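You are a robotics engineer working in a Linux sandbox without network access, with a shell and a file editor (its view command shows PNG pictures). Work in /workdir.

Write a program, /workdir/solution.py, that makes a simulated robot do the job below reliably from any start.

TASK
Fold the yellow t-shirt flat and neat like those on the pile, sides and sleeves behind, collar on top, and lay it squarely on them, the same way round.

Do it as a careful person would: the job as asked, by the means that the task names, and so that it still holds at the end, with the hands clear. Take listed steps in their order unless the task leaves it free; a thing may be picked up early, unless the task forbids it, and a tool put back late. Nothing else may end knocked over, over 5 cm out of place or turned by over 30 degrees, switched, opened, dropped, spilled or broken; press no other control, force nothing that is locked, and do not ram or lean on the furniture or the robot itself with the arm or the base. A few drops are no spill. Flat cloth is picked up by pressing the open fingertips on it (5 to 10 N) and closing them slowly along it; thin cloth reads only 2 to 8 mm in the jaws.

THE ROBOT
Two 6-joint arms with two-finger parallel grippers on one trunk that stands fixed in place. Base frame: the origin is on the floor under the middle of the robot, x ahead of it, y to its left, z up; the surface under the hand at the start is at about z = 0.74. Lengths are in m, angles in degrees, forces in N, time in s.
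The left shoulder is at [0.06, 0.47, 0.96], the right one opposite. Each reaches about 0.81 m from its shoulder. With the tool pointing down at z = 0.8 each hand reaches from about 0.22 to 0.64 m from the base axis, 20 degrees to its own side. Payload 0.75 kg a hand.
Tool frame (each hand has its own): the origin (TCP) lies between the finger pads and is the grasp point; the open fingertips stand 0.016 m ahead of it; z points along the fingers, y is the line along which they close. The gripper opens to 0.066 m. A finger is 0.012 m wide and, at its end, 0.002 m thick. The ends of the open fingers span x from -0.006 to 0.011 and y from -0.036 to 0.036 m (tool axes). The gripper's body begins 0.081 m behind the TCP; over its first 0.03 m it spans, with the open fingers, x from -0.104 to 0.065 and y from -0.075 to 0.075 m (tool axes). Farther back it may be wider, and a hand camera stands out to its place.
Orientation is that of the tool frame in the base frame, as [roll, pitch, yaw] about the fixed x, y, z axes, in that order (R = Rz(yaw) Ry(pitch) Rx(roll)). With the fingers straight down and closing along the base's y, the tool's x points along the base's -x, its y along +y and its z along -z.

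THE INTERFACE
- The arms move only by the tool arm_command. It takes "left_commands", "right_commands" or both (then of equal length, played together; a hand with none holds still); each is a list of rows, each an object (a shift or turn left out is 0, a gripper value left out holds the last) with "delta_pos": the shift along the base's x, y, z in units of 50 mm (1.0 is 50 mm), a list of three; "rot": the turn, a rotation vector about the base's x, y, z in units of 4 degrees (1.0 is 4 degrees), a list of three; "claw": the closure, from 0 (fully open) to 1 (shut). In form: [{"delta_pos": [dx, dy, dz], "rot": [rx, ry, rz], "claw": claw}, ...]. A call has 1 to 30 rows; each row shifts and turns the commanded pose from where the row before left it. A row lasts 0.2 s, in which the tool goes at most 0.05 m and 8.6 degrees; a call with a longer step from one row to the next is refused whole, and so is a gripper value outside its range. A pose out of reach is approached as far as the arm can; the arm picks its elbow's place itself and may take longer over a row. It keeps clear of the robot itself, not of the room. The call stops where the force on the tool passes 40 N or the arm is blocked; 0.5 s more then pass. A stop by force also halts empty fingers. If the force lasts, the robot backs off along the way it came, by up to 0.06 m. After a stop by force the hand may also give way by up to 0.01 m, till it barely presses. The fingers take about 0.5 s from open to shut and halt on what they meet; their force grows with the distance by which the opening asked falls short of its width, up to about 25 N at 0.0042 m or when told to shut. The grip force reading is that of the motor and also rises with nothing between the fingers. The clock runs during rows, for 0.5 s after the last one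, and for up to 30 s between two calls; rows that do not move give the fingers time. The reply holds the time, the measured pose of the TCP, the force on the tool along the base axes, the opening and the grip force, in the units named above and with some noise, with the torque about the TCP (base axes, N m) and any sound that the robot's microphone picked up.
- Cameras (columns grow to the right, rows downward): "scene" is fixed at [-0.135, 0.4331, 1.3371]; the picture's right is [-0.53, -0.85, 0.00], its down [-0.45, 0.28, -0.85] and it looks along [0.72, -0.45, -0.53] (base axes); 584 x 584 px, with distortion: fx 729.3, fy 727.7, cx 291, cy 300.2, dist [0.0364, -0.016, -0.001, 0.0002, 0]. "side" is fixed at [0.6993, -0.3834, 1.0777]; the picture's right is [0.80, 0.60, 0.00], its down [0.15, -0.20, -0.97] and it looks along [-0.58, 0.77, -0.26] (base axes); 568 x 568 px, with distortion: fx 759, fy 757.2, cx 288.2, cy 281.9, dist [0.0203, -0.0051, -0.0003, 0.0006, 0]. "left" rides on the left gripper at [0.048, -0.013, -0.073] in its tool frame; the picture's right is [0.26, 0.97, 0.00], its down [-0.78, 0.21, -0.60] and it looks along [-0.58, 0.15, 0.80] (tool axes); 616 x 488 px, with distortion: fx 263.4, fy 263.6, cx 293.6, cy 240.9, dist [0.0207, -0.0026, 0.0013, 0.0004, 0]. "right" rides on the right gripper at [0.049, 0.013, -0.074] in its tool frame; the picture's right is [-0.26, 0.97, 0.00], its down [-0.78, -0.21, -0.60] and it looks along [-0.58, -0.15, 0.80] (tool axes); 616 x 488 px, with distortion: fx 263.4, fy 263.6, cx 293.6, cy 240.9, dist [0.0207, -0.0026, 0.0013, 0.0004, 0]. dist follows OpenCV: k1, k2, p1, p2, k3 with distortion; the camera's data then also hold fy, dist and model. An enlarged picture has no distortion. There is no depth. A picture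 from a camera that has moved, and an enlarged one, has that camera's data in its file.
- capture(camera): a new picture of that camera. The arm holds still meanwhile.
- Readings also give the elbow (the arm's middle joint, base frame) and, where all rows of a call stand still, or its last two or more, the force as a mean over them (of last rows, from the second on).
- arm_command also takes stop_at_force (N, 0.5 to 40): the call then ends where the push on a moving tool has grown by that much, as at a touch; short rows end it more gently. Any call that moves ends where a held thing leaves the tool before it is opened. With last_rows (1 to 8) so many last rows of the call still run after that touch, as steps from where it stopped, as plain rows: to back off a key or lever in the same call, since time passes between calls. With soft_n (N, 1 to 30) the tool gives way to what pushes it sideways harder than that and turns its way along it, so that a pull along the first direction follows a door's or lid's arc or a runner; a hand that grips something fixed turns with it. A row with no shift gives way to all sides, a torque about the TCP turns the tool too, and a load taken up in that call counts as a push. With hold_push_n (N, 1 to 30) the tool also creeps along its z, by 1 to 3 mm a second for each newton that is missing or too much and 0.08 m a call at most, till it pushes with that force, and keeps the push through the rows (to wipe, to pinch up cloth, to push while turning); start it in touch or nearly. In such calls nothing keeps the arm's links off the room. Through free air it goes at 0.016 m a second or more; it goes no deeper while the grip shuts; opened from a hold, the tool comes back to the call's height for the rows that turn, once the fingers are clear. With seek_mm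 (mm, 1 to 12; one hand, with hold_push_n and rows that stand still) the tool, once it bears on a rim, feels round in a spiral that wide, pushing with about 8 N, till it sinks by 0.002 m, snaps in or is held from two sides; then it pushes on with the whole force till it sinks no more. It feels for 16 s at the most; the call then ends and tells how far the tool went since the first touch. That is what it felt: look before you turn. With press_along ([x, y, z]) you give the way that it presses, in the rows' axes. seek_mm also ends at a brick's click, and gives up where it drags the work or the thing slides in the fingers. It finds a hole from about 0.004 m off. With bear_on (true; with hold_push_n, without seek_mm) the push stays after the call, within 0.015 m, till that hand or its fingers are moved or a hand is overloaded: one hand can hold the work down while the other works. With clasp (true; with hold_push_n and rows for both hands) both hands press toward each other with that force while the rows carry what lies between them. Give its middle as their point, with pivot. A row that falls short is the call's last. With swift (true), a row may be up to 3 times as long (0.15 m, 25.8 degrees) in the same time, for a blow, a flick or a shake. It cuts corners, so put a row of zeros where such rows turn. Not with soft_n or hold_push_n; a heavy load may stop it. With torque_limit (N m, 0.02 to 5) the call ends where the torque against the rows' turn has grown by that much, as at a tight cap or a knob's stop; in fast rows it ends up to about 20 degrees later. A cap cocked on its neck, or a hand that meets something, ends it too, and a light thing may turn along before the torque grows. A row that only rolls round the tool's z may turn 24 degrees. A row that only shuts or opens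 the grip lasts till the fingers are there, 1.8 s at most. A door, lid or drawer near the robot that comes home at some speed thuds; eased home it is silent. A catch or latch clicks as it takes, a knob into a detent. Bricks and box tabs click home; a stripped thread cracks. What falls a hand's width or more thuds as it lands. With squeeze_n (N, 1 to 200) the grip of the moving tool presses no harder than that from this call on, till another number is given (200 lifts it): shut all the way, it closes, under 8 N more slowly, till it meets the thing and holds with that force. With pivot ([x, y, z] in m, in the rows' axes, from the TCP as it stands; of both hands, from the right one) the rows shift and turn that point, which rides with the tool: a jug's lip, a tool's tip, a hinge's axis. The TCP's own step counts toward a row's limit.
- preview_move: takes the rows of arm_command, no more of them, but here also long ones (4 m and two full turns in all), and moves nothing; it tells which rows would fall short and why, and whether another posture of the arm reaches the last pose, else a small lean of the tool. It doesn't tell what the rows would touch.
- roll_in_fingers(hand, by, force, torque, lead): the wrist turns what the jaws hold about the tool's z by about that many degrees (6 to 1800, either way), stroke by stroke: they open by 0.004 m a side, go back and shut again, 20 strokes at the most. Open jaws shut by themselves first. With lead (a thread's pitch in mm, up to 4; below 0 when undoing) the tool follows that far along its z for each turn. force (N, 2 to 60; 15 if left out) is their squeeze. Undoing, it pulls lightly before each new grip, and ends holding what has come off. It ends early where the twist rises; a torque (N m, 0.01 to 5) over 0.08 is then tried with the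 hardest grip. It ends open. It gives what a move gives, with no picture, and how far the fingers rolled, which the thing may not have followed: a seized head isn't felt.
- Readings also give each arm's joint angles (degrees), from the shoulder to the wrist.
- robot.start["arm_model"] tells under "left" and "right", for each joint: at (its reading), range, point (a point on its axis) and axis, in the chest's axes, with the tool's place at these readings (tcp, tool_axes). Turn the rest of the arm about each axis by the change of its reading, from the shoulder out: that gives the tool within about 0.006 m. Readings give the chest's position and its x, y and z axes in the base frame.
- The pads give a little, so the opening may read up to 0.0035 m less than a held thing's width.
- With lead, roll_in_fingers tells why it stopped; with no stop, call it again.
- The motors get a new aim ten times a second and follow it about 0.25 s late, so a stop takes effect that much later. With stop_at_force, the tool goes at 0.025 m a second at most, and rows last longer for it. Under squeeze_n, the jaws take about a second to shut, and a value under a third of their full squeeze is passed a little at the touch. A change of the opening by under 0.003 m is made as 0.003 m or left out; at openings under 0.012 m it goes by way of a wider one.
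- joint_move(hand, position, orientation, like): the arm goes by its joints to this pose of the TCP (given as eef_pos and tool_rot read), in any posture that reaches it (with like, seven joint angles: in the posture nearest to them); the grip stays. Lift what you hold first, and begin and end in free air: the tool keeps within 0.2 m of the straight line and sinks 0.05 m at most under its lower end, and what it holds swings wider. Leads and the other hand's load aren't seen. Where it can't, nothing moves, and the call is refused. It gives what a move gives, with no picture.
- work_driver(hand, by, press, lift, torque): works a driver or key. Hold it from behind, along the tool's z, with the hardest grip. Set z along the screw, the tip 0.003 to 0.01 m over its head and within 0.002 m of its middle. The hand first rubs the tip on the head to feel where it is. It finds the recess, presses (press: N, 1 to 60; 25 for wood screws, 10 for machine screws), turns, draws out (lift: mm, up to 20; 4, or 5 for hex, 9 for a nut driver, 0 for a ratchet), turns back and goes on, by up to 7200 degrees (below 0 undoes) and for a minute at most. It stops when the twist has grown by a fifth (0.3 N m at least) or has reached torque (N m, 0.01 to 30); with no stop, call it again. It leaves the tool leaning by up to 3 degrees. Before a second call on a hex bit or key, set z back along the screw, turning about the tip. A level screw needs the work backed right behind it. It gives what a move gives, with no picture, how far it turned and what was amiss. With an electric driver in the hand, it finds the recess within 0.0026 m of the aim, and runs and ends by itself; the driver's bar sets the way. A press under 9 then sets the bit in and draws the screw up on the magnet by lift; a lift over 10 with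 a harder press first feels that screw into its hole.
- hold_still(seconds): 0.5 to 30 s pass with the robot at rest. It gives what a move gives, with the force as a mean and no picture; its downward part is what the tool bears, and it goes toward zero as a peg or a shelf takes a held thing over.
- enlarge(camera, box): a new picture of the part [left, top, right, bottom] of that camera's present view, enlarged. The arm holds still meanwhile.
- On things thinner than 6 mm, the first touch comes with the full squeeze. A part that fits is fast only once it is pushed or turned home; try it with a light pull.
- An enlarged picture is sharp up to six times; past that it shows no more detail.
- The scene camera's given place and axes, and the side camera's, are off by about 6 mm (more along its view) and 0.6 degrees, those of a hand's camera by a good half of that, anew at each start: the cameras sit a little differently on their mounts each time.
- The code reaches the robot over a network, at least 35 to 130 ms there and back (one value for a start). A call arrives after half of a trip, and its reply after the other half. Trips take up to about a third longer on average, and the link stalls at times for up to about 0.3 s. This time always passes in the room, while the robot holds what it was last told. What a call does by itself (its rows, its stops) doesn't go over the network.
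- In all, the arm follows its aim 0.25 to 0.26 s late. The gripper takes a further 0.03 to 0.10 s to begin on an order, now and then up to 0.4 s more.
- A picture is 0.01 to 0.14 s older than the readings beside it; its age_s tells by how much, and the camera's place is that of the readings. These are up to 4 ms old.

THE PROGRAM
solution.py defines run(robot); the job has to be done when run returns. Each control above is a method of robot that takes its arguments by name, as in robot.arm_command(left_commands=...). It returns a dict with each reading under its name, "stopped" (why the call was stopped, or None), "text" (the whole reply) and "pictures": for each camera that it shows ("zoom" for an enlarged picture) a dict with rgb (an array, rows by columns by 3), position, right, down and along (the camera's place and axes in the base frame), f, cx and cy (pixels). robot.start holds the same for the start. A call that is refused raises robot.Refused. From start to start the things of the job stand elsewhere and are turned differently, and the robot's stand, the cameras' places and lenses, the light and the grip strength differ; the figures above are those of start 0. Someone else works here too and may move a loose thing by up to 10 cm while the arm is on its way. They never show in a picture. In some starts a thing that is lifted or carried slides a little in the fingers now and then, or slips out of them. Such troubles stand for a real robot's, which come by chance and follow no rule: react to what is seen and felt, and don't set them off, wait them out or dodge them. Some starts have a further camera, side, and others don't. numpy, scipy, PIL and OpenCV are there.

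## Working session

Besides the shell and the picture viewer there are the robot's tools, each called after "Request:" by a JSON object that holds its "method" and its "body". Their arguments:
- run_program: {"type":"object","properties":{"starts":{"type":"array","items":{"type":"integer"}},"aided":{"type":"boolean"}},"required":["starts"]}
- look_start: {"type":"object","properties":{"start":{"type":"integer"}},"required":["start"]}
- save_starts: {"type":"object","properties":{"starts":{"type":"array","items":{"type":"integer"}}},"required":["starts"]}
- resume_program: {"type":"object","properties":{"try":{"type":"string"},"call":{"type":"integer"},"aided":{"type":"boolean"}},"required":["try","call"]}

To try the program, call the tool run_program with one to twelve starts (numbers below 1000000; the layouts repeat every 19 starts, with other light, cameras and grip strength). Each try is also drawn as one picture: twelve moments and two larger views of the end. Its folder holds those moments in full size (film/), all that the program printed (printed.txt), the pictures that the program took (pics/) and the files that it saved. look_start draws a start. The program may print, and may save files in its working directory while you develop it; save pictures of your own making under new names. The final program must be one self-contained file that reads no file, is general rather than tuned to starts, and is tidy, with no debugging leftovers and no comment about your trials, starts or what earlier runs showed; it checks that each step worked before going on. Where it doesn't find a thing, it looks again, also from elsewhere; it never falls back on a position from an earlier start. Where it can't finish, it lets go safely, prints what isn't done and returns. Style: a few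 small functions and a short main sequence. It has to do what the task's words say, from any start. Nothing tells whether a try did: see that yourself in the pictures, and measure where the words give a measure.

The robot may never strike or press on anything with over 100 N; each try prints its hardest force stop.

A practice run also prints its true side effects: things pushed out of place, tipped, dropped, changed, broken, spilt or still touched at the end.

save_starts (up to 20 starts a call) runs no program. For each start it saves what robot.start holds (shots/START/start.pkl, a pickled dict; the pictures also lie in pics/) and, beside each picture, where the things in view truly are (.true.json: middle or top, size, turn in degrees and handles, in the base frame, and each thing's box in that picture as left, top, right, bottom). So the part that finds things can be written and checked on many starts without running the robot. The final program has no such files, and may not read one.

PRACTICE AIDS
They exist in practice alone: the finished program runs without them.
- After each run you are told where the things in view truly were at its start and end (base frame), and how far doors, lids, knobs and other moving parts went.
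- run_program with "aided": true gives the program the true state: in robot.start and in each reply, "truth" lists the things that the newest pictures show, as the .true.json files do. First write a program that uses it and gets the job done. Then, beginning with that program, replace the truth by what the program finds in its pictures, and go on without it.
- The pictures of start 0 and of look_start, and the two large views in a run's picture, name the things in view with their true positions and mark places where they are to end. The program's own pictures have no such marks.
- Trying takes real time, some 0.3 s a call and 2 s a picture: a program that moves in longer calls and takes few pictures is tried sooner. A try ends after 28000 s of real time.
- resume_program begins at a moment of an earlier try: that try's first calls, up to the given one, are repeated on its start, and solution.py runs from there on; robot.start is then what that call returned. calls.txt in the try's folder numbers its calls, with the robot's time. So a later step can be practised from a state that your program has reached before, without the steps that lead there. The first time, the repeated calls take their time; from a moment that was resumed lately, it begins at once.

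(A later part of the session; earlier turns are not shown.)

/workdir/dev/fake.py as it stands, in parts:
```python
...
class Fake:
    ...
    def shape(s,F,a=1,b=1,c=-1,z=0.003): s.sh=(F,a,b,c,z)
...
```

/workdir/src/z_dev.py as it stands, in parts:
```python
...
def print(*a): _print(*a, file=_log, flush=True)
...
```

View /workdir/pics/m.png

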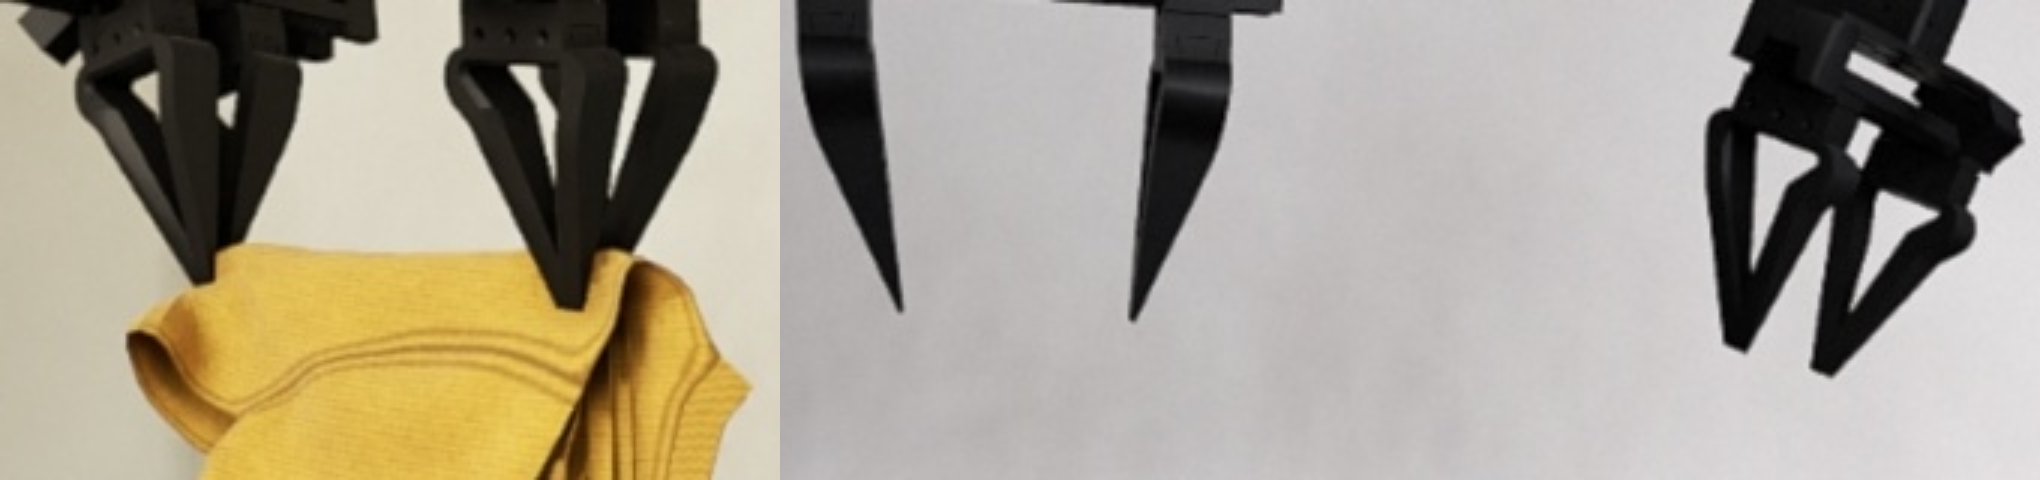

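```bash
cd /workdir; ls runs/026_start10/film runs/026_start10/pics | tail -30; cat runs/026_start10/printed.txt | cut -c1-400; python -c "
import cv2,glob,numpy as np
I=[cv2.imread(sorted(glob.glob('/workdir/runs/026_start%d/film/*'%s))[-1]) for s in (2,10,5)];print([i.shape for i in I])
cv2.imwrite('/workdir/pics/m.png',np.hstack([cv2.resize(i,(640,int(640*I[0].shape[0]/I[0].shape[1]))) for i in I]))"
```

```text
125_right.json
125_right.png
136_scene.json
136_scene.png
137_side.json
137_side.png
139_scene.json
139_scene.png
140_side.json
140_side.png
144_left.json
144_left.png
145_right.json
145_right.png
148_left.json
148_left.png
149_right.json
149_right.png
151_left.json
151_left.png
152_right.json
152_right.png
159_right.json
159_right.png
161_right.json
161_right.png
163_right.json
163_right.png
166_right.json
166_right.png
EXC Interrupted('stopped in row 13 (right hand): the force on the tool passed its limit at 40 N (the rea
[(400, 640, 3), (400, 640, 3), (400, 640, 3)]
```

View /workdir/pics/m.png

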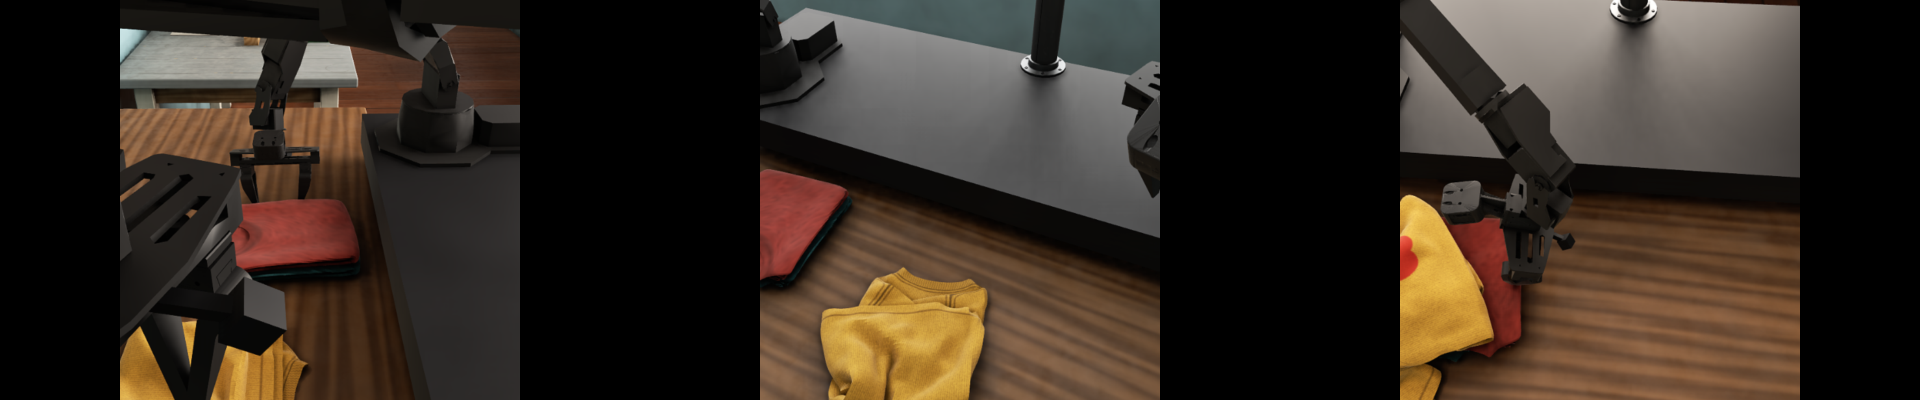

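```bash
cd /workdir; ls; ls src dev; wc -l src/*.py; cat src/mk.sh
```

```text
dev
pics
runs
shots
solution.py
src
start0
dev:
all.pkl
cal0.py
cal1.pkl
cal1.py
cal2.py
cal3.pkl
cal3.py
cov.py
crop.py
e1.py
e10.py
e11.py
e12.py
e2.py
e3.py
e3b.py
e4.py
e5.py
e6.py
e7.py
e8.py
e9.py
fake.py
fake2.py
half.py
ik.py
lib0.py
maps.py
mkres.py
mont.py
orth.py
seg0.py
show.py
t1.py
vis.py

src:
a_base.py
b_old.py
b_s1.py
b_steps.py
mk.sh
res.py
v1.py
x1.py
x2.py
x3.py
y1.py
z_dev.py
  334 src/a_base.py
  287 src/b_old.py
  326 src/b_s1.py
  326 src/b_steps.py
   11 src/res.py
    4 src/v1.py
  106 src/x1.py
   33 src/x2.py
   33 src/x3.py
   53 src/y1.py
   76 src/z_dev.py
 1589 total
#!/bin/bash
cd /workdir/src; cat a_base.py b_steps.py z_dev.py $@ > ../solution.py; python -c "import ast;ast.parse(open('/workdir/solution.py').read())"
```

```bash
cd /workdir; cat src/a_base.py
```

```text
"""Fold the yellow t-shirt like those on the pile and lay it on them.

The shirt is lifted by one fold line and laid face down, the other side is folded in, the hem is
folded up, and the parcel is turned over onto the pile. The hand cameras measure before each step.
Lengths are in m and angles in degrees. On the shirt, u runs from the hem to the collar, v to the left.
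"""
import cv2
import numpy as np
from scipy.optimize import least_squares
from scipy.spatial.transform import Rotation as Rot

HANDS = ("left", "right")
SIDE = {"left": 1, "right": -1}
SHOULDER = {"left": np.array([0.06, 0.47, 0.96]), "right": np.array([0.06, -0.47, 0.96])}
TABLE = 0.74
TIP = 0.016                 # fingertips ahead of the TCP
OPEN = 0.066
WRIST, WRIST_REACH = 0.216, 0.58
DOWN = [0, 0, -1]

HALF_OUTLINE = np.array([(0, 0.166), (0.261, 0.166), (0.246, 0.203), (0.341, 0.262), (0.398, 0.168),
                         (0.439, 0.064), (0.450, 0.056), (0.439, 0.033), (0.435, 0)])
OUTLINE = np.vstack([HALF_OUTLINE, HALF_OUTLINE[-2::-1] * [1, -1]])
HALF_WIDTH, LENGTH = 0.166, 0.45
PILE_LENGTH, PILE_WIDTH, PILE_HEIGHT = 0.229, 0.189, 0.042

CELL, MAP_CORNER, MAP_SHAPE = 0.002, np.array([0.1, -0.8]), (400, 750)
FINGERS = [[(-1.3, 0.18), (-0.36, -0.22), (-0.2, -0.12), (-0.37, 1), (-1.3, 1)],
           [(0.25, -0.4), (1.3, -0.43), (1.3, 1), (0.78, 1), (0.25, -0.19)]]   # in the right camera's view


class Failed(Exception):
    """The job can't be finished."""


class Interrupted(Exception):
    """A move ended early, or the shirt no longer lies where it was measured."""


def unit(heading):
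    return np.array([np.cos(np.radians(heading)), np.sin(np.radians(heading))])


def heading_of(vector):
    return np.degrees(np.arctan2(vector[1], vector[0]))


class Frame:
    """A place and a heading on the table."""

    def __init__(self, origin, heading):
        self.origin, self.heading = np.array(origin[:2], float), heading
        self.axes = np.array([unit(heading), unit(heading + 90)])

    def at(self, u, v, height=0.0):
        return np.r_[self.origin + np.array([u, v]) @ self.axes, TABLE + height]

    def local(self, points):
        return (np.asarray(points)[..., :2] - self.origin) @ self.axes.T

    def shifted(self, u, v):
        return Frame(self.at(u, v), self.heading)


# ---------------------------------------------------------------- moving

def pose(point, yaw, lean=(0, 0)):
    """Fingertips at a point, pointing down, turned by yaw and leaning by so many degrees toward x and y."""
    return np.r_[point, yaw, lean].astype(float)


def rotation(p):
    return Rot.from_rotvec([p[5], -p[4], 0], degrees=True) * Rot.from_euler("yz", [180, p[3]], degrees=True)


def in_reach(hand, p, way=None):
    """The pose, leaning away from the shoulder (along a way, if given) as far as the arm needs."""
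    out = p[:2] - SHOULDER[hand][:2]
    way = out / np.linalg.norm(out) if way is None else way * np.sign(way @ out)
    p = p.copy()
    for _ in range(50):
        if np.linalg.norm(p[:3] - WRIST * rotation(p).apply([0, 0, 1]) - SHOULDER[hand]) <= WRIST_REACH:
            break
        p[4:] += way
    return p


def raised(key, by):
    return {h: p + [0, 0, by, 0, 0, 0] for h, p in key.items()}


class Arms:
    """Moves the hands through true poses, allowing for what their readings are off by."""

    def __init__(self, robot):
        self.robot, self.now = robot, robot.start
        self.model = robot.start["arm_model"]
        self.error = {h: np.zeros(10) for h in HANDS}   # four joint angles, TCP shift, camera shift
        self.aim, self.pose = {}, {}
        for h in HANDS:
            self.settle(h)

    def axes(self, hand):
        """Present axes of the joints that turn the arm, bend it, roll the forearm and roll the tool."""
        turn, axes, model = Rot.identity(), [], self.model[hand]
        for axis, at, angle in zip(model["axis"], model["at"], self.now[hand + "_joint angles"]):
            axes.append(turn.apply(axis))
            turn = Rot.from_rotvec(axes[-1] * (angle - at), degrees=True) * turn
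        return np.array(axes)[[0, 1, 4, 6]]

    def place(self, hand):
        """Where the fingertips are."""
        turn = Rot.from_euler("xyz", self.now[hand + "_tool_rot"], degrees=True)
        turn = Rot.from_rotvec(self.error[hand][:4] @ self.axes(hand)) * turn
        return self.now[hand + "_eef_pos"] + self.error[hand][4:7] + turn.apply([0, 0, TIP])

    def width(self, hand):
        return self.now[hand + "_grip_width"]

    def settle(self, hand):
        """Go on from where the hand is read to be."""
        turn = Rot.from_euler("xyz", self.now[hand + "_tool_rot"], degrees=True)
        self.aim[hand] = np.array(self.now[hand + "_eef_pos"]), turn
        z = turn.apply([0, 0, 1])
        p = pose(self.place(hand), 0, unit(heading_of(z)) * np.degrees(np.arccos(min(-z[2], 1))))
        yaw = (rotation(p).inv() * turn).as_rotvec(degrees=True)[2]
        last = self.pose[hand][3] if hand in self.pose else 0
        p[3] = last + (180 - yaw - last) % 360 - 180
        self.pose[hand] = p

    def send(self, rows, **options):
        self.now = self.robot.arm_command(**{h + "_commands": r for h, r in rows.items()}, **options)
        if self.now["stopped"] or "out of reach" in self.now["text"]:
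            for h in rows:
                self.settle(h)
            raise Interrupted(self.now["stopped"] or "a pose was out of reach")

    def row(self, hand, p, opening):
        place = p[:3] - rotation(p).apply([0, 0, TIP]) - self.error[hand][4:7]
        turn = Rot.from_rotvec(-self.error[hand][:4] @ self.axes(hand)) * rotation(p)
        (last_place, last_turn), self.aim[hand], self.pose[hand] = self.aim[hand], (place, turn), p
        shift, spin = place - last_place, (turn * last_turn.inv()).as_rotvec(degrees=True)
        return {"delta_pos": (shift / 0.05).tolist(), "rot": (spin / 4).tolist(),
                **({} if opening is None else {"claw": 1 - opening / OPEN})}

    def move(self, *keys, step=0.045, opening=None, **options):
        """Go through keys, each a pose for every hand that moves."""
        rows = {h: [] for h in keys[0]}
        for key in keys:
            ends = {h: (self.pose[h], in_reach(h, p)) for h, p in key.items()}
            count = max(int(max(np.linalg.norm((b - a)[:3]) / step, np.linalg.norm((b - a)[3:]) / 7)) + 1
                        for a, b in ends.values())
            for h, (a, b) in ends.items():
                rows[h] += [self.row(h, a + (b - a) * (i + 1) / count, opening) for i in range(count)]
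        rows = split_long(rows)
        for i in range(0, len(rows[h]), 30):
            self.send({h: r[i:i + 30] for h, r in rows.items()}, **options)

    def trim(self, key, axes=(1, 1, 0), within=0.002):
        """Make up for what the soft joints leave between the hands and their poses."""
        for _ in range(2):
            miss = {h: (p[:3] - self.place(h)) * axes for h, p in key.items()}
            if max(np.linalg.norm(m) for m in miss.values()) < within:
                break
            self.move({h: self.pose[h] + np.r_[m, 0, 0, 0] for h, m in miss.items()})

    def press(self, hands, force, row=None, count=1):
        self.send({h: [row or {}] * count for h in hands}, hold_push_n=force, press_along=DOWN)
        self.level(hands)

    def level(self, hands):
        """Go on from the height that pressing has led to."""
        for h in hands:
            self.aim[h][0][2] = self.now[h + "_eef_pos"][2]
            self.pose[h][2] = self.place(h)[2]

    def touch(self, hands, force):
        """Creep down till the fingers bear on what is under them."""
        for count in (4, 2, 2, 2, 2):
            before = {h: self.place(h)[2] for h in hands}
            self.press(hands, force, count=count)
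            if all(before[h] - self.place(h)[2] < 0.0015 and self.now[h + "_wrist_force"][2] > force for h in hands):
                break

    def rise(self, hands, by, **options):
        self.move(raised({h: self.pose[h] for h in hands}, by), **options)


def split_long(rows):
    """The same rows, each halved where one hand's is longer than a row may be."""
    out = {h: [] for h in rows}
    for both in zip(*rows.values()):
        parts = 1 + int(max(max(np.linalg.norm(r["delta_pos"]), np.linalg.norm(r["rot"]) / 2.1) for r in both))
        for h, r in zip(rows, both):
            out[h] += [{**r, **{k: [x / parts for x in r[k]] for k in ("delta_pos", "rot")}}] * parts
    return out


# ---------------------------------------------------------------- seeing

class View:
    """A hand camera's picture, sorted by colour, with the readings that go with it."""

    def __init__(self, arms, hand):
        self.hand, self.axes, self.tcp = hand, arms.axes(hand), np.array(arms.now[hand + "_eef_pos"])
        picture = arms.robot.capture(camera=hand)["pictures"][hand]
        self.position = np.array(picture["position"])
        self.frame = np.array([picture[k] for k in ("right", "down", "along")])
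        self.lens = np.array([[picture["f"], 0, picture["cx"]], [0, picture.get("fy", picture["f"]), picture["cy"]], [0, 0, 1]])
        self.dist = np.array(picture.get("dist", np.zeros(5)), float)
        r, g, b = cv2.split(np.log(cv2.GaussianBlur(picture["rgb"].astype(np.float32), (0, 0), 0.8) + 6))
        fingers = np.zeros(r.shape, np.uint8)
        for finger in FINGERS:
            corners = np.array(finger) * [-SIDE[hand], 1] * picture["f"] + self.lens[:2, 2]
            cv2.fillPoly(fingers, [corners.astype(np.int32)], 1)
        yellow = (g - b > 0.45) & (g - b - 1.4 * (r - g) > 0.25)
        red = (r - g > 0.5) & (r - 2 * g + b > 0.35)
        teal = g - r > 0.35
        wood = (g - b > 0.14) & (r - g > 0.12) & (r > np.log(45)) & ~yellow & ~red
        self.colour = {"yellow": yellow, "red": red}
        self.other = {"yellow": (wood | teal) & (fingers == 0), "red": (wood | teal) & (fingers == 0)}

    def camera(self, error):
        """The camera's true place and axes."""
        turn = Rot.from_rotvec(error[:4] @ self.axes)
        place = self.tcp + error[4:7] + turn.apply(self.position - self.tcp + error[7:] @ self.frame)
        return place, turn.apply(self.frame)

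    def edge_rays(self):
        """Rays, in the camera's axes, to where yellow cloth borders on the table."""
        mask = cv2.morphologyEx(self.colour["yellow"].astype(np.uint8), cv2.MORPH_OPEN, np.ones((3, 3), np.uint8))
        found = cv2.findContours(mask, cv2.RETR_EXTERNAL, cv2.CHAIN_APPROX_NONE)[0]
        pixels = [np.zeros((0, 2))]
        for line in (c[:, 0].astype(float) for c in found if cv2.contourArea(c) > 200):
            out = (np.roll(line, -3, 0) - np.roll(line, 3, 0))[:, ::-1] * [-1, 1]
            out /= np.linalg.norm(out, axis=1, keepdims=True) + 1e-9
            col, row = np.round(line + 5 * out).astype(int).T + 6
            pixels.append((line + 0.5 * out)[np.pad(self.other["yellow"], 6)[row, col]])
        pixels = np.vstack(pixels)[::6]
        if not len(pixels):
            return np.zeros((0, 3))
        return np.c_[cv2.undistortPoints(pixels[:, None], self.lens, self.dist)[:, 0], np.ones(len(pixels))]

    def votes(self, error, colour, height):
        """A map of the plane at this height: above 0 where it shows the colour, below where it doesn't."""
        place, frame = self.camera(error)
        x, y = (np.indices(MAP_SHAPE, np.float32).T * CELL + (MAP_CORNER - place[:2]).astype(np.float32)).T
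        drop = TABLE + height - place[2]
        right, down, along = (a[0] * x + a[1] * y + a[2] * drop for a in frame)
        a, b = right / np.maximum(along, 1e-3), down / np.maximum(along, 1e-3)
        r2 = np.minimum(a * a + b * b, 4)
        bulge = 1 + self.dist[0] * r2 + self.dist[1] * r2 * r2
        col, row = (np.clip(c * bulge * self.lens[i, i] + self.lens[i, 2], -9, 9999).astype(np.float32)
                    for i, c in enumerate((a, b)))
        seen = self.colour[colour].astype(np.float32) - self.other[colour]
        return cv2.remap(seen, col, row, cv2.INTER_LINEAR) * (drop ** 2 / (drop ** 2 + x * x + y * y)) ** 4


class Patch:
    """The largest patch of a colour in some views, as seen from above."""

    def __init__(self, arms, views, colour, height):
        self.colour, self.height = colour, height
        votes = sum(v.votes(arms.error[v.hand], colour, height) for v in views)
        mask = cv2.morphologyEx((votes > 0).astype(np.uint8), cv2.MORPH_OPEN, np.ones((3, 3), np.uint8))
        found = cv2.findContours(mask, cv2.RETR_EXTERNAL, cv2.CHAIN_APPROX_NONE)[0]
        line = max(found, key=cv2.contourArea, default=np.zeros((1, 1, 2), np.int32))
        self.mask = cv2.drawContours(np.zeros_like(mask), [line], -1, 1, cv2.FILLED)
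        self.area = self.mask.sum() * CELL ** 2
        self.centre = np.argwhere(self.mask).mean(0) * CELL + MAP_CORNER
        self.clear = (votes < 0).astype(np.uint8) & (1 - self.mask)
        sure = cv2.dilate(self.clear, np.ones((7, 7), np.uint8))[line[:, 0, 1], line[:, 0, 0]] > 0
        self.edge = line[sure, 0, ::-1] * CELL + MAP_CORNER
        self.whole = self.area > 0.015 and sure.mean() > 0.85

    def moved(self, arms, views):
        """Whether newer views show the patch's edge elsewhere."""
        votes = sum(v.votes(arms.error[v.hand], self.colour, self.height) for v in views)
        margin = np.ones((13, 13), np.uint8)
        wrong = (votes > 0.1) & (cv2.erode(self.clear, margin) == 1) | (votes < -0.1) & (cv2.erode(self.mask, margin) == 1)
        return wrong.sum() * CELL ** 2 > 0.0006


def outside(points, polygon=OUTLINE):
    """How far each point lies outside the polygon."""
    sides = np.roll(polygon, -1, 0) - polygon
    off = points[:, None] - polygon
    off = off - np.clip((off * sides).sum(2) / (sides ** 2).sum(1), 0, 1)[..., None] * sides
    nearest = np.linalg.norm(off, axis=2).argmin(1)
    off, side = off[np.arange(len(points)), nearest], sides[nearest]
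    return np.linalg.norm(off, axis=1) * np.sign(side[:, 0] * off[:, 1] - side[:, 1] * off[:, 0])


def fit_shirt(patch, heading, folds=()):
    """The shirt's frame (at the hem's middle), its folds (right, left, near end) and the misfit."""
    points = patch.edge[::3]

    def misfit(x):
        u, v = (uv := Frame(x, x[2]).local(points)).T
        return np.max([outside(uv)] + [past - at for past, at in zip((-v, v, -u), x[3:])], axis=0)

    u, v = Frame((0, 0), heading).local(points).T
    middle = v.min() + folds[0] if len(folds) else (v.min() + v.max()) / 2
    start = np.r_[Frame((0, 0), heading).at(u.max() - LENGTH, middle)[:2], heading, folds]
    scale = [0.01, 0.01, 2] + [0.01] * len(folds)
    x = least_squares(lambda x: np.r_[misfit(x), 0.05 * (x - start)[3:]], start, x_scale=scale, loss="soft_l1", f_scale=0.003).x
    return Frame(x, x[2]), x[3:], np.percentile(np.abs(misfit(x)), 90)


def calibrate(arms, sightings):
    """Find what each hand's readings are off by, from (frame, views) of the shirt lying open."""
    spread = np.tile(np.r_[np.radians([1.5, 1.5, 2.5, 2.5]), [0.003] * 3, 0.003, 0.003, 0.007], 2)
    seen = [(i, v, v.edge_rays()) for i, (_, views) in enumerate(sightings) for v in views]

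    def misfit(x):
        error, out = dict(zip(HANDS, (x[:20] * spread).reshape(2, 10))), []
        for i, view, rays in seen:
            (place, frame), shirt = view.camera(error[view.hand]), sightings[i][0]
            du, dv, turn = x[20 + 3 * i:23 + 3 * i]
            rays = rays @ frame
            ahead = rays * ((TABLE + 0.003 - place[2]) / np.minimum(rays[:, 2:], -0.05))
            uv = Frame(shirt.at(du / 100, dv / 100), shirt.heading + turn).local(place + ahead)
            out.append(outside(uv) / np.linalg.norm(ahead, axis=1) / 0.012)
        return np.concatenate(out)

    def cost(x, soft):
        off = misfit(x)
        return np.r_[off / (1 + (off / soft) ** 2) ** 0.25, x[:20], x[20:] / 20]

    x = np.zeros(20 + 3 * len(sightings))
    for soft in (3, 0.4):
        x = least_squares(cost, x, args=(soft,), max_nfev=8).x
    arms.error = dict(zip(HANDS, (x[:20] * spread).reshape(2, 10)))
    return np.percentile(np.abs(misfit(x)), 80) * 0.012
```

```bash
cd /workdir; cat src/b_steps.py
```

```text
def fit_box(patch, heading):
    """The frame (at its middle), length and width of the rectangle that fits a patch."""
    points = patch.edge[::2]

    def misfit(x):
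        return (np.abs(Frame(x, x[2]).local(points)) - x[3:] / 2).max(1)

    turn = min(range(-45, 45, 2), key=lambda t: np.ptp(Frame((0, 0), heading + t).local(points), axis=0).prod())
    start = np.r_[patch.centre, heading + turn, np.ptp(Frame((0, 0), heading + turn).local(points), axis=0)]
    x = least_squares(misfit, start, x_scale=[0.01, 0.01, 2, 0.01, 0.01], loss="soft_l1", f_scale=0.002).x
    box = Frame(x, x[2])
    box.length, box.width = x[3:]
    return box


def corner(patch, frame, way):
    """The (u, v) of the patch's outermost point in a way."""
    points = frame.local(patch.edge)
    return points[np.argmax(points @ way)]


# ---------------------------------------------------------------- looking

SHIRT_LANES = {"left": 0.2, "right": -0.1}


def scan(arms, lanes):
    """Pictures from three stops along a lane (its y) for each hand named."""
    stops = [(0.33, -12), (0.40, -3), (0.47, 6)]
    if np.mean([arms.pose[h][0] for h in lanes]) > 0.4:
        stops.reverse()
    return [view for x, lean in stops
            for view in look(arms, {h: pose((x, y, 1.095), -20 * SIDE[h], (lean, 0)) for h, y in lanes.items()})]


def look(arms, key):
    arms.move(key, key, opening=OPEN)
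    return [View(arms, h) for h in key]


def find(arms, colour, height, lanes=SHIRT_LANES):
    """The patch of a colour and the views of it; looks from other lanes where it isn't seen whole."""
    views = []
    for shift in (0, -0.08, 0.08):
        views += scan(arms, {h: y + shift for h, y in lanes.items()})
        patch = Patch(arms, views, colour, height)
        if patch.whole:
            return patch, views
    raise Failed("the %s t-shirt isn't in full view" % colour)


def find_open_shirt(arms, sightings):
    """Measure the shirt as it lies open, and with it the hands' own errors."""
    patch, views = find(arms, "yellow", 0.003)
    if not sightings:
        views += look(arms, {h: pose((0.42, 0.07 + 0.23 * SIDE[h], 1.07), -80 * SIDE[h], (2, -10 * SIDE[h])) for h in HANDS})
    shirt = min((fit_shirt(patch, heading) for heading in range(-150, 181, 30)), key=lambda fit: fit[2])[0]
    sightings.append((shirt, views))
    error = calibrate(arms, sightings)
    patch = Patch(arms, views, "yellow", 0.003)
    shirt, _, misfit = fit_shirt(patch, shirt.heading)
    note("open", shirt=shirt, misfit=misfit, error=error, patch=patch)
    return shirt, patch


def find_box(arms, colour, height, heading, lanes=SHIRT_LANES):
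    """The rectangle that a patch of this colour fills, and the patch."""
    patch, _ = find(arms, colour, height, lanes)
    box = fit_box(patch, heading)
    note({0.006: "strip", 0.014: "parcel"}.get(height, "pile" if colour == "red" else "result"), shirt=box, length=box.length, width=box.width, patch=patch)
    return box, patch


# ---------------------------------------------------------------- handling

def approach(arms, key, patch, opening, force):
    """Set the fingertips down on the cloth, if it still lies where it was seen."""
    if patch.moved(arms, look(arms, raised(key, 0.08))):
        raise Interrupted("the shirt has been moved")
    arms.move(raised(key, 0.004), opening=opening)
    arms.trim(key)
    arms.touch(key, force)


def pinch(arms, key, patch, opening, force=5, least=0.0012, steps=()):
    approach(arms, key, patch, opening, force)
    for width in steps:
        arms.press(key, force, {"claw": 1 - width / OPEN}, 4)
    arms.press(key, force, {"claw": 1})
    note("pinch", widths=[arms.width(h) for h in key], miss=[arms.place(h) - key[h][:3] for h in key])
    if min(arms.width(h) for h in key) < least:
        raise Interrupted("the fingers missed the cloth")


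def let_go(arms, hands, opening, away):
    """Open a little, then draw the fingers out up and away."""
    start = {h: arms.pose[h] for h in hands}
    arms.move({h: p + np.r_[0.2 * away, 0, 0, 0, 0] for h, p in start.items()}, step=0.0015, opening=opening)
    arms.move({h: p + np.r_[away, 0.04, 0, 0, 0] for h, p in start.items()},
              {h: p + np.r_[away, 0.1, 0, 0, 0] for h, p in start.items()}, step=0.025)


def slide(arms, patch, keys, opening):
    """Set the fingertips down at the first key and draw them through the others, pressing lightly."""
    approach(arms, keys[0], patch, opening, 3)
    arms.move(*[{h: np.r_[p[:2], arms.pose[h][2], p[3:]] for h, p in key.items()} for key in keys[1:]],
              hold_push_n=3, press_along=DOWN)
    note("slid", z=[arms.place(h)[2] for h in keys[0]], f=[arms.now[h + "_wrist_force"] for h in keys[0]])
    arms.level(keys[0])
    arms.rise(keys[0], 0.1)


def drag(arms, patch, start, goal, handles, yaws, opening):
    """Turn and shift the cloth from one frame to another under both hands, which keep it taut."""
    shift, turn = goal.origin - start.origin, goal.heading - start.heading
    keys = []
    for part in np.linspace(0, 1, int(max(abs(turn) / 4, np.linalg.norm(shift) / 0.02)) + 2):
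        frame, taut = Frame(start.origin + part * shift, start.heading + part * turn), 1 + 0.013 * min(1, 4 * part)
        keys.append({h: pose(frame.at(*taut * np.array(handles[h]), patch.height), frame.heading + yaws[h]) for h in HANDS})
    slide(arms, patch, keys, opening)


def push(arms, patch, pile, goal):
    """Push the pile toward a goal by the foot of one edge, with the right hand's open fingers."""
    turn = goal.heading - pile.heading
    way = Frame(pile.origin, pile.heading + turn / 2).local(goal.origin)
    axis = int(abs(way[1]) > min(abs(way[0]), 0.04))
    ahead, far = np.eye(2)[axis] * np.sign(way[axis]), abs(way[axis])
    aside = np.array([-ahead[1], ahead[0]])
    slant, turn = np.clip(way @ aside / far, -V["slant"], V["slant"]), np.clip(turn, -180 * far, 180 * far)
    half = np.array([PILE_LENGTH, PILE_WIDTH]) / 2
    offset = -half[axis] * slant - 0.08 ** 2 * np.radians(turn) / far       # where the push has to bear
    spot = -half[axis] * ahead + np.clip(offset, 0.04 - half[1 - axis], half[1 - axis] - 0.04) * aside
    lean = np.clip((pile.at(*spot)[0] - 0.32) * 200, 0, 18) if ahead[0] > 0 else 18

    def key(frame, gap):
        return {"right": in_reach("right", pose(frame.at(*spot - gap * ahead), frame.heading + 90 * ahead[1], lean * ahead @ frame.axes), ahead @ frame.axes)}

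    frames, count = [pile], int(far / 0.015) + 1
    for _ in range(count):
        step = Frame(frames[-1].origin, frames[-1].heading + turn / count / 2).at(*(ahead + slant * aside) * far / count)
        frames.append(Frame(step, frames[-1].heading + turn / count))
    note("push", axis=ahead, far=far, slant=slant, turn=turn, spot=spot, goal=frames[-1])
    slide(arms, patch, [key(pile, 0.03)] + [key(frame, 0) for frame in frames] + [key(frames[-1], 0.035)], OPEN)
    return frames[-1]


def pat(arms, spots, yaws, opening=OPEN):
    """Press the cloth flat with the fingertips, each hand at its spots."""
    keys = [{h: pose(point + [0, 0, up], yaws[h]) for h, point in zip(spots, points)}
            for points in zip(*spots.values()) for up in (0.05, 0.01, 0, 0, 0.04, 0.07)]
    arms.move(keys[0], opening=opening)
    arms.move(*keys[1:])


def both(frame, u, half, height, yaw, tip, lean):
    """The hands side by side across a frame that heads away from the robot, leaning toward each other."""
    return {h: in_reach(h, pose(frame.at(u, SIDE[h] * half, height), frame.heading + SIDE[h] * yaw,
                                np.array([tip, -SIDE[h] * lean]) @ frame.axes), frame.axes[0]) for h in HANDS}


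# ---------------------------------------------------------------- the steps

def square_up(arms):
    """Slide the open shirt to where both hands reach its left fold line."""
    goal, sightings = Frame((0.47, 0.07), 35), []
    for _ in range(4):
        shirt, patch = find_open_shirt(arms, sightings)
        middle = shirt.shifted(0.22, 0)
        if np.linalg.norm(middle.origin - goal.origin) < 0.025 and abs(middle.heading - goal.heading) < 6:
            break
        hem = next(u for u in np.arange(-0.17, 0, 0.005) if middle.at(u, -0.05)[0] > 0.275)
        drag(arms, patch, middle, goal, {"left": (0.09, 0.16), "right": (hem, -0.05)}, {"left": -30, "right": 0}, OPEN)
    return shirt, patch


LAID = Frame((0.60, 0.04), 82)      # the first fold line, when the shirt lies face down
FOLD = 0.092


def fold_first_side(arms, shirt, patch):
    """Lift the shirt by its left fold line and lay it face down, with that side on its back."""
    ends = {"left": 0.403, "right": 0.022}
    half = (ends["left"] - ends["right"]) / 2 + 0.002

    def line(frame, height):
        return {h: pose(frame.at(SIDE[h] * half, 0, height), frame.heading) for h in HANDS}

    pinch(arms, {h: pose(shirt.at(u, FOLD, 0.003), shirt.heading) for h, u in ends.items()}, patch, 0.045, 6, 0.0027)
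    start = shirt.at(ends["right"] + half, FOLD)
    arms.move(line(Frame(start + [0.02, -0.07, 0], shirt.heading + 20), 0.145), line(Frame((0.35, 0.07), 75), 0.305),
              line(LAID.shifted(0, 0.385), 0.36), step=0.04)
    arms.trim(line(LAID.shifted(0, 0.385), 0.36), axes=(0, 0, 1), within=0.008)
    note("hang", widths=[arms.width(h) for h in HANDS])
    arms.move(*[line(LAID.shifted(0, back), height) for back, height in ((0.33, 0.32), (0.03, 0.042), (0, 0.012))], step=0.03)
    note("laid", widths=[arms.width(h) for h in HANDS])
    let_go(arms, HANDS, 0.025, -0.008 * LAID.axes[1])


def fold_second_side(arms):
    """Take the sleeve and the hem's corner and fold that side over the back."""
    patch, _ = find(arms, "yellow", 0.004)
    shirt, folds, misfit = fit_shirt(patch, LAID.heading, [FOLD])
    bite, inset, tip = {"in": (0.034, 0.016, 0), "edge": (0.034, 0.003, 3), "small": (0.024, 0.008, 2)}[V["pinch"]]
    held = {"left": corner(patch, shirt, (0.2, 1)) + (-0.006, -inset), "right": corner(patch, shirt, (-1, 1)) + (0.016, -min(inset, 0.008))}
    note("one side", shirt=shirt, folds=folds, misfit=misfit, held=held, patch=patch)
    fold = np.clip(2 * FOLD - 0.002 - folds[0], 0.08, 0.1) + bite / 2

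    def arc(angle):
        across, up = unit(angle)
        return {h: pose(shirt.at(u, fold + (v - fold) * across, 0.004 + 0.8 * (v - fold) * up + 0.012 * angle / 180), shirt.heading,
                        -tip * shirt.axes[1]) for h, (u, v) in held.items()}

    pinch(arms, arc(0), patch, bite)
    arms.move(*[arc(angle) for angle in range(15, 181, 15)], step=0.025)
    note("over", widths=[arms.width(h) for h in HANDS], miss=[arms.place(h) - arms.pose[h][:3] for h in HANDS])
    let_go(arms, HANDS, 0.025, -0.02 * shirt.axes[1])


def crease_sides(arms):
    strip, _ = find_box(arms, "yellow", 0.006, LAID.heading)
    v = strip.width / 2 - 0.009
    spots = [(-0.17, v), (-0.148, v), (-0.126, v), (-0.06, v), (-0.145, -v), (-0.167, -v)]
    pat(arms, {"right": [strip.at(u, v, -V["crease"]) for u, v in spots],
               "left": [strip.at(u, v, -V["crease"]) for u, v in [(0.07, v), (0.092, v), (0.114, v), (0.155, v), (0.12, -v), (0.15, -v)]]},
        dict.fromkeys(HANDS, strip.heading - 90))


def turn_strip(arms):
    """Slide the strip round till its collar is near the robot, between the hands."""
    goal, heading = Frame((0.417, 0.02), 180), LAID.heading
    for _ in range(3):
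        strip, patch = find_box(arms, "yellow", 0.006, heading)
        if np.linalg.norm(strip.origin - goal.origin) < 0.02 and abs(strip.heading - goal.heading) < 7:
            break
        drag(arms, patch, strip, Frame(goal.origin, goal.heading + (2 if heading < 100 else 0)), {"left": (0.125, 0), "right": (-0.125, 0)}, {"left": -90, "right": -180}, 0.01)
        heading = goal.heading
    return strip, patch


def fold_hem_up(arms, strip, patch):
    """Lift the hem by its sides, which draws the collar along, and lay it just short of the collar."""
    left, right = (strip.at(*corner(patch, strip, (-1, -SIDE[h]))) for h in HANDS)
    hem = Frame((left + right) / 2, strip.heading - 180)
    half = np.ptp(hem.local([left, right])[:, 1]) / 2 - V["inset"]
    roll = V["roll"]
    pinch(arms, both(hem, -0.018, half, 0.004, 0, 15, V["lean"]), patch, 0.036, least=0, steps=V["steps"])
    half += 0.002

    def key(back, height, part, out=0):
        return both(hem, -0.018 - back, half + out, height, -roll * part, min(25, 45 * (1 - part)), V["lean"] + (27 - V["lean"]) * min(1, 4 * part))

    arms.move(key(0.02, 0.115, 0.25), key(0.05, 0.255, 0.5), step=0.04)
    note("hem up", hem=hem, widths=[arms.width(h) for h in HANDS], miss=[arms.place(h) - arms.pose[h][:3] for h in HANDS])
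    end = 0.05 + 0.275 - 0.055
    arms.move(*[key(end - short, height, part) for short, height, part in
                ((0.2, 0.215, 0.55), (0.135, 0.185, 0.65), (0.075, 0.14, 0.75), (0.02, 0.07, 0.9), (0, 0.028, 1))], step=0.028)
    note("hem over", widths=[arms.width(h) for h in HANDS], miss=[arms.place(h) - arms.pose[h][:3] for h in HANDS])
    arms.move(key(end, 0.028, 1, 0.004), step=0.0015, opening=0.028)
    arms.move(key(end, 0.04, 1, 0.04), key(end, 0.13, 1, 0.06), step=0.025)


def move_pile(arms, goal, near, colour, height, within):
    for _ in range(4):
        pile, patch = find_box(arms, colour, height, near.heading, {"right": near.origin[1]})
        if np.linalg.norm(pile.origin - goal.origin) < within and abs(pile.heading - goal.heading) < 10:
            break
        near = push(arms, patch, pile, goal)
    return pile


def lay_on_pile(arms, pile):
    """Lift the parcel by its fold, set its collar on the pile's and draw it over, face up."""
    box, patch = find_box(arms, "yellow", 0.014, 0)
    fold = box.length / 2 - 0.012
    half = box.width / 2 - 0.016
    pinch(arms, both(box, fold, half, 0.008, -90, -5, 30), patch, 0.04, least=0)
    half += 0.002

    def key(frame, u, height):
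        return both(frame, u, half, height, -90, 0, 30)

    arms.move(key(box, fold - 0.025, 0.1), key(box, fold - 0.08, 0.19), key(box, fold - 0.1, 0.3), step=0.035)
    note("parcel up", widths=[arms.width(h) for h in HANDS], miss=[arms.place(h) - arms.pose[h][:3] for h in HANDS])
    top, end = PILE_HEIGHT, 0.012 - pile.length / 2
    arms.move(key(pile, 0.125, top + 0.255), step=0.03)
    arms.move(key(pile, 0.125, top + 0.215), step=0.03)
    arms.trim(key(pile, 0.125, top + 0.215), axes=(1, 1, 1), within=0.008)
    note("above pile", widths=[arms.width(h) for h in HANDS], miss=[arms.place(h) - key(pile, 0.125, top + 0.215)[h][:3] for h in HANDS])
    arms.move(key(pile, 0.105, top + 0.185), key(pile, 0, top + 0.125), key(pile, end + 0.035, top + 0.05), step=0.025)
    note("pile mid", miss=[arms.place(h) - arms.pose[h][:3] for h in HANDS])
    arms.move({h: p + np.r_[arms.pose[h][:3] - arms.place(h), 0, 0, 0] * [1, 1, 0.5, 0, 0, 0] for h, p in key(pile, end, top + 0.014).items()}, step=0.02)
    note("on pile", widths=[arms.width(h) for h in HANDS], miss=[arms.place(h) - key(pile, end, top + 0.014)[h][:3] for h in HANDS])
    let_go(arms, HANDS, 0.03, -0.02 * pile.axes[0])
    arms.move(REST)


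REST = {"left": pose((0.36, 0.3, 1.05), -20)}


def run(robot):
    arms = Arms(robot)
    shirt, patch = square_up(arms)
    fold_first_side(arms, shirt, patch)
    fold_second_side(arms)
    if V["crease"] is not None:
        crease_sides(arms)
    strip, patch = turn_strip(arms)
    fold_hem_up(arms, strip, patch)
    box, _ = find_box(arms, "yellow", 0.014, 0)
    arms.move(REST)
    if V["ppat"]:
        pat(arms, {"right": [box.at(box.length / 2 - 0.014, v, 0.002) for v in (-0.048, -0.02, 0.015, 0.048)]}, {"right": box.heading})
        arms.rise(["right"], 0.05)
    red = "red", PILE_HEIGHT - 0.006
    home, patch = find_box(arms, *red, 0, {"right": -0.4})
    goal = Frame((0.355, box.at(0, -box.width / 2)[1] - 0.12), 3)
    pile = move_pile(arms, goal, push(arms, patch, home, goal), *red, 0.022)
    lay_on_pile(arms, pile)
    yellow = "yellow", PILE_HEIGHT + 0.016
    box, _ = find_box(arms, *yellow, pile.heading, {"right": pile.origin[1]})
    pat(arms, {"right": [box.at(0.016 - box.length / 2, v, PILE_HEIGHT + 0.004) for v in (-0.048, -0.02, 0.015, 0.048)]}, {"right": box.heading})
    arms.rise(["right"], 0.05)
    move_pile(arms, home, pile, *yellow, 0.02)
```

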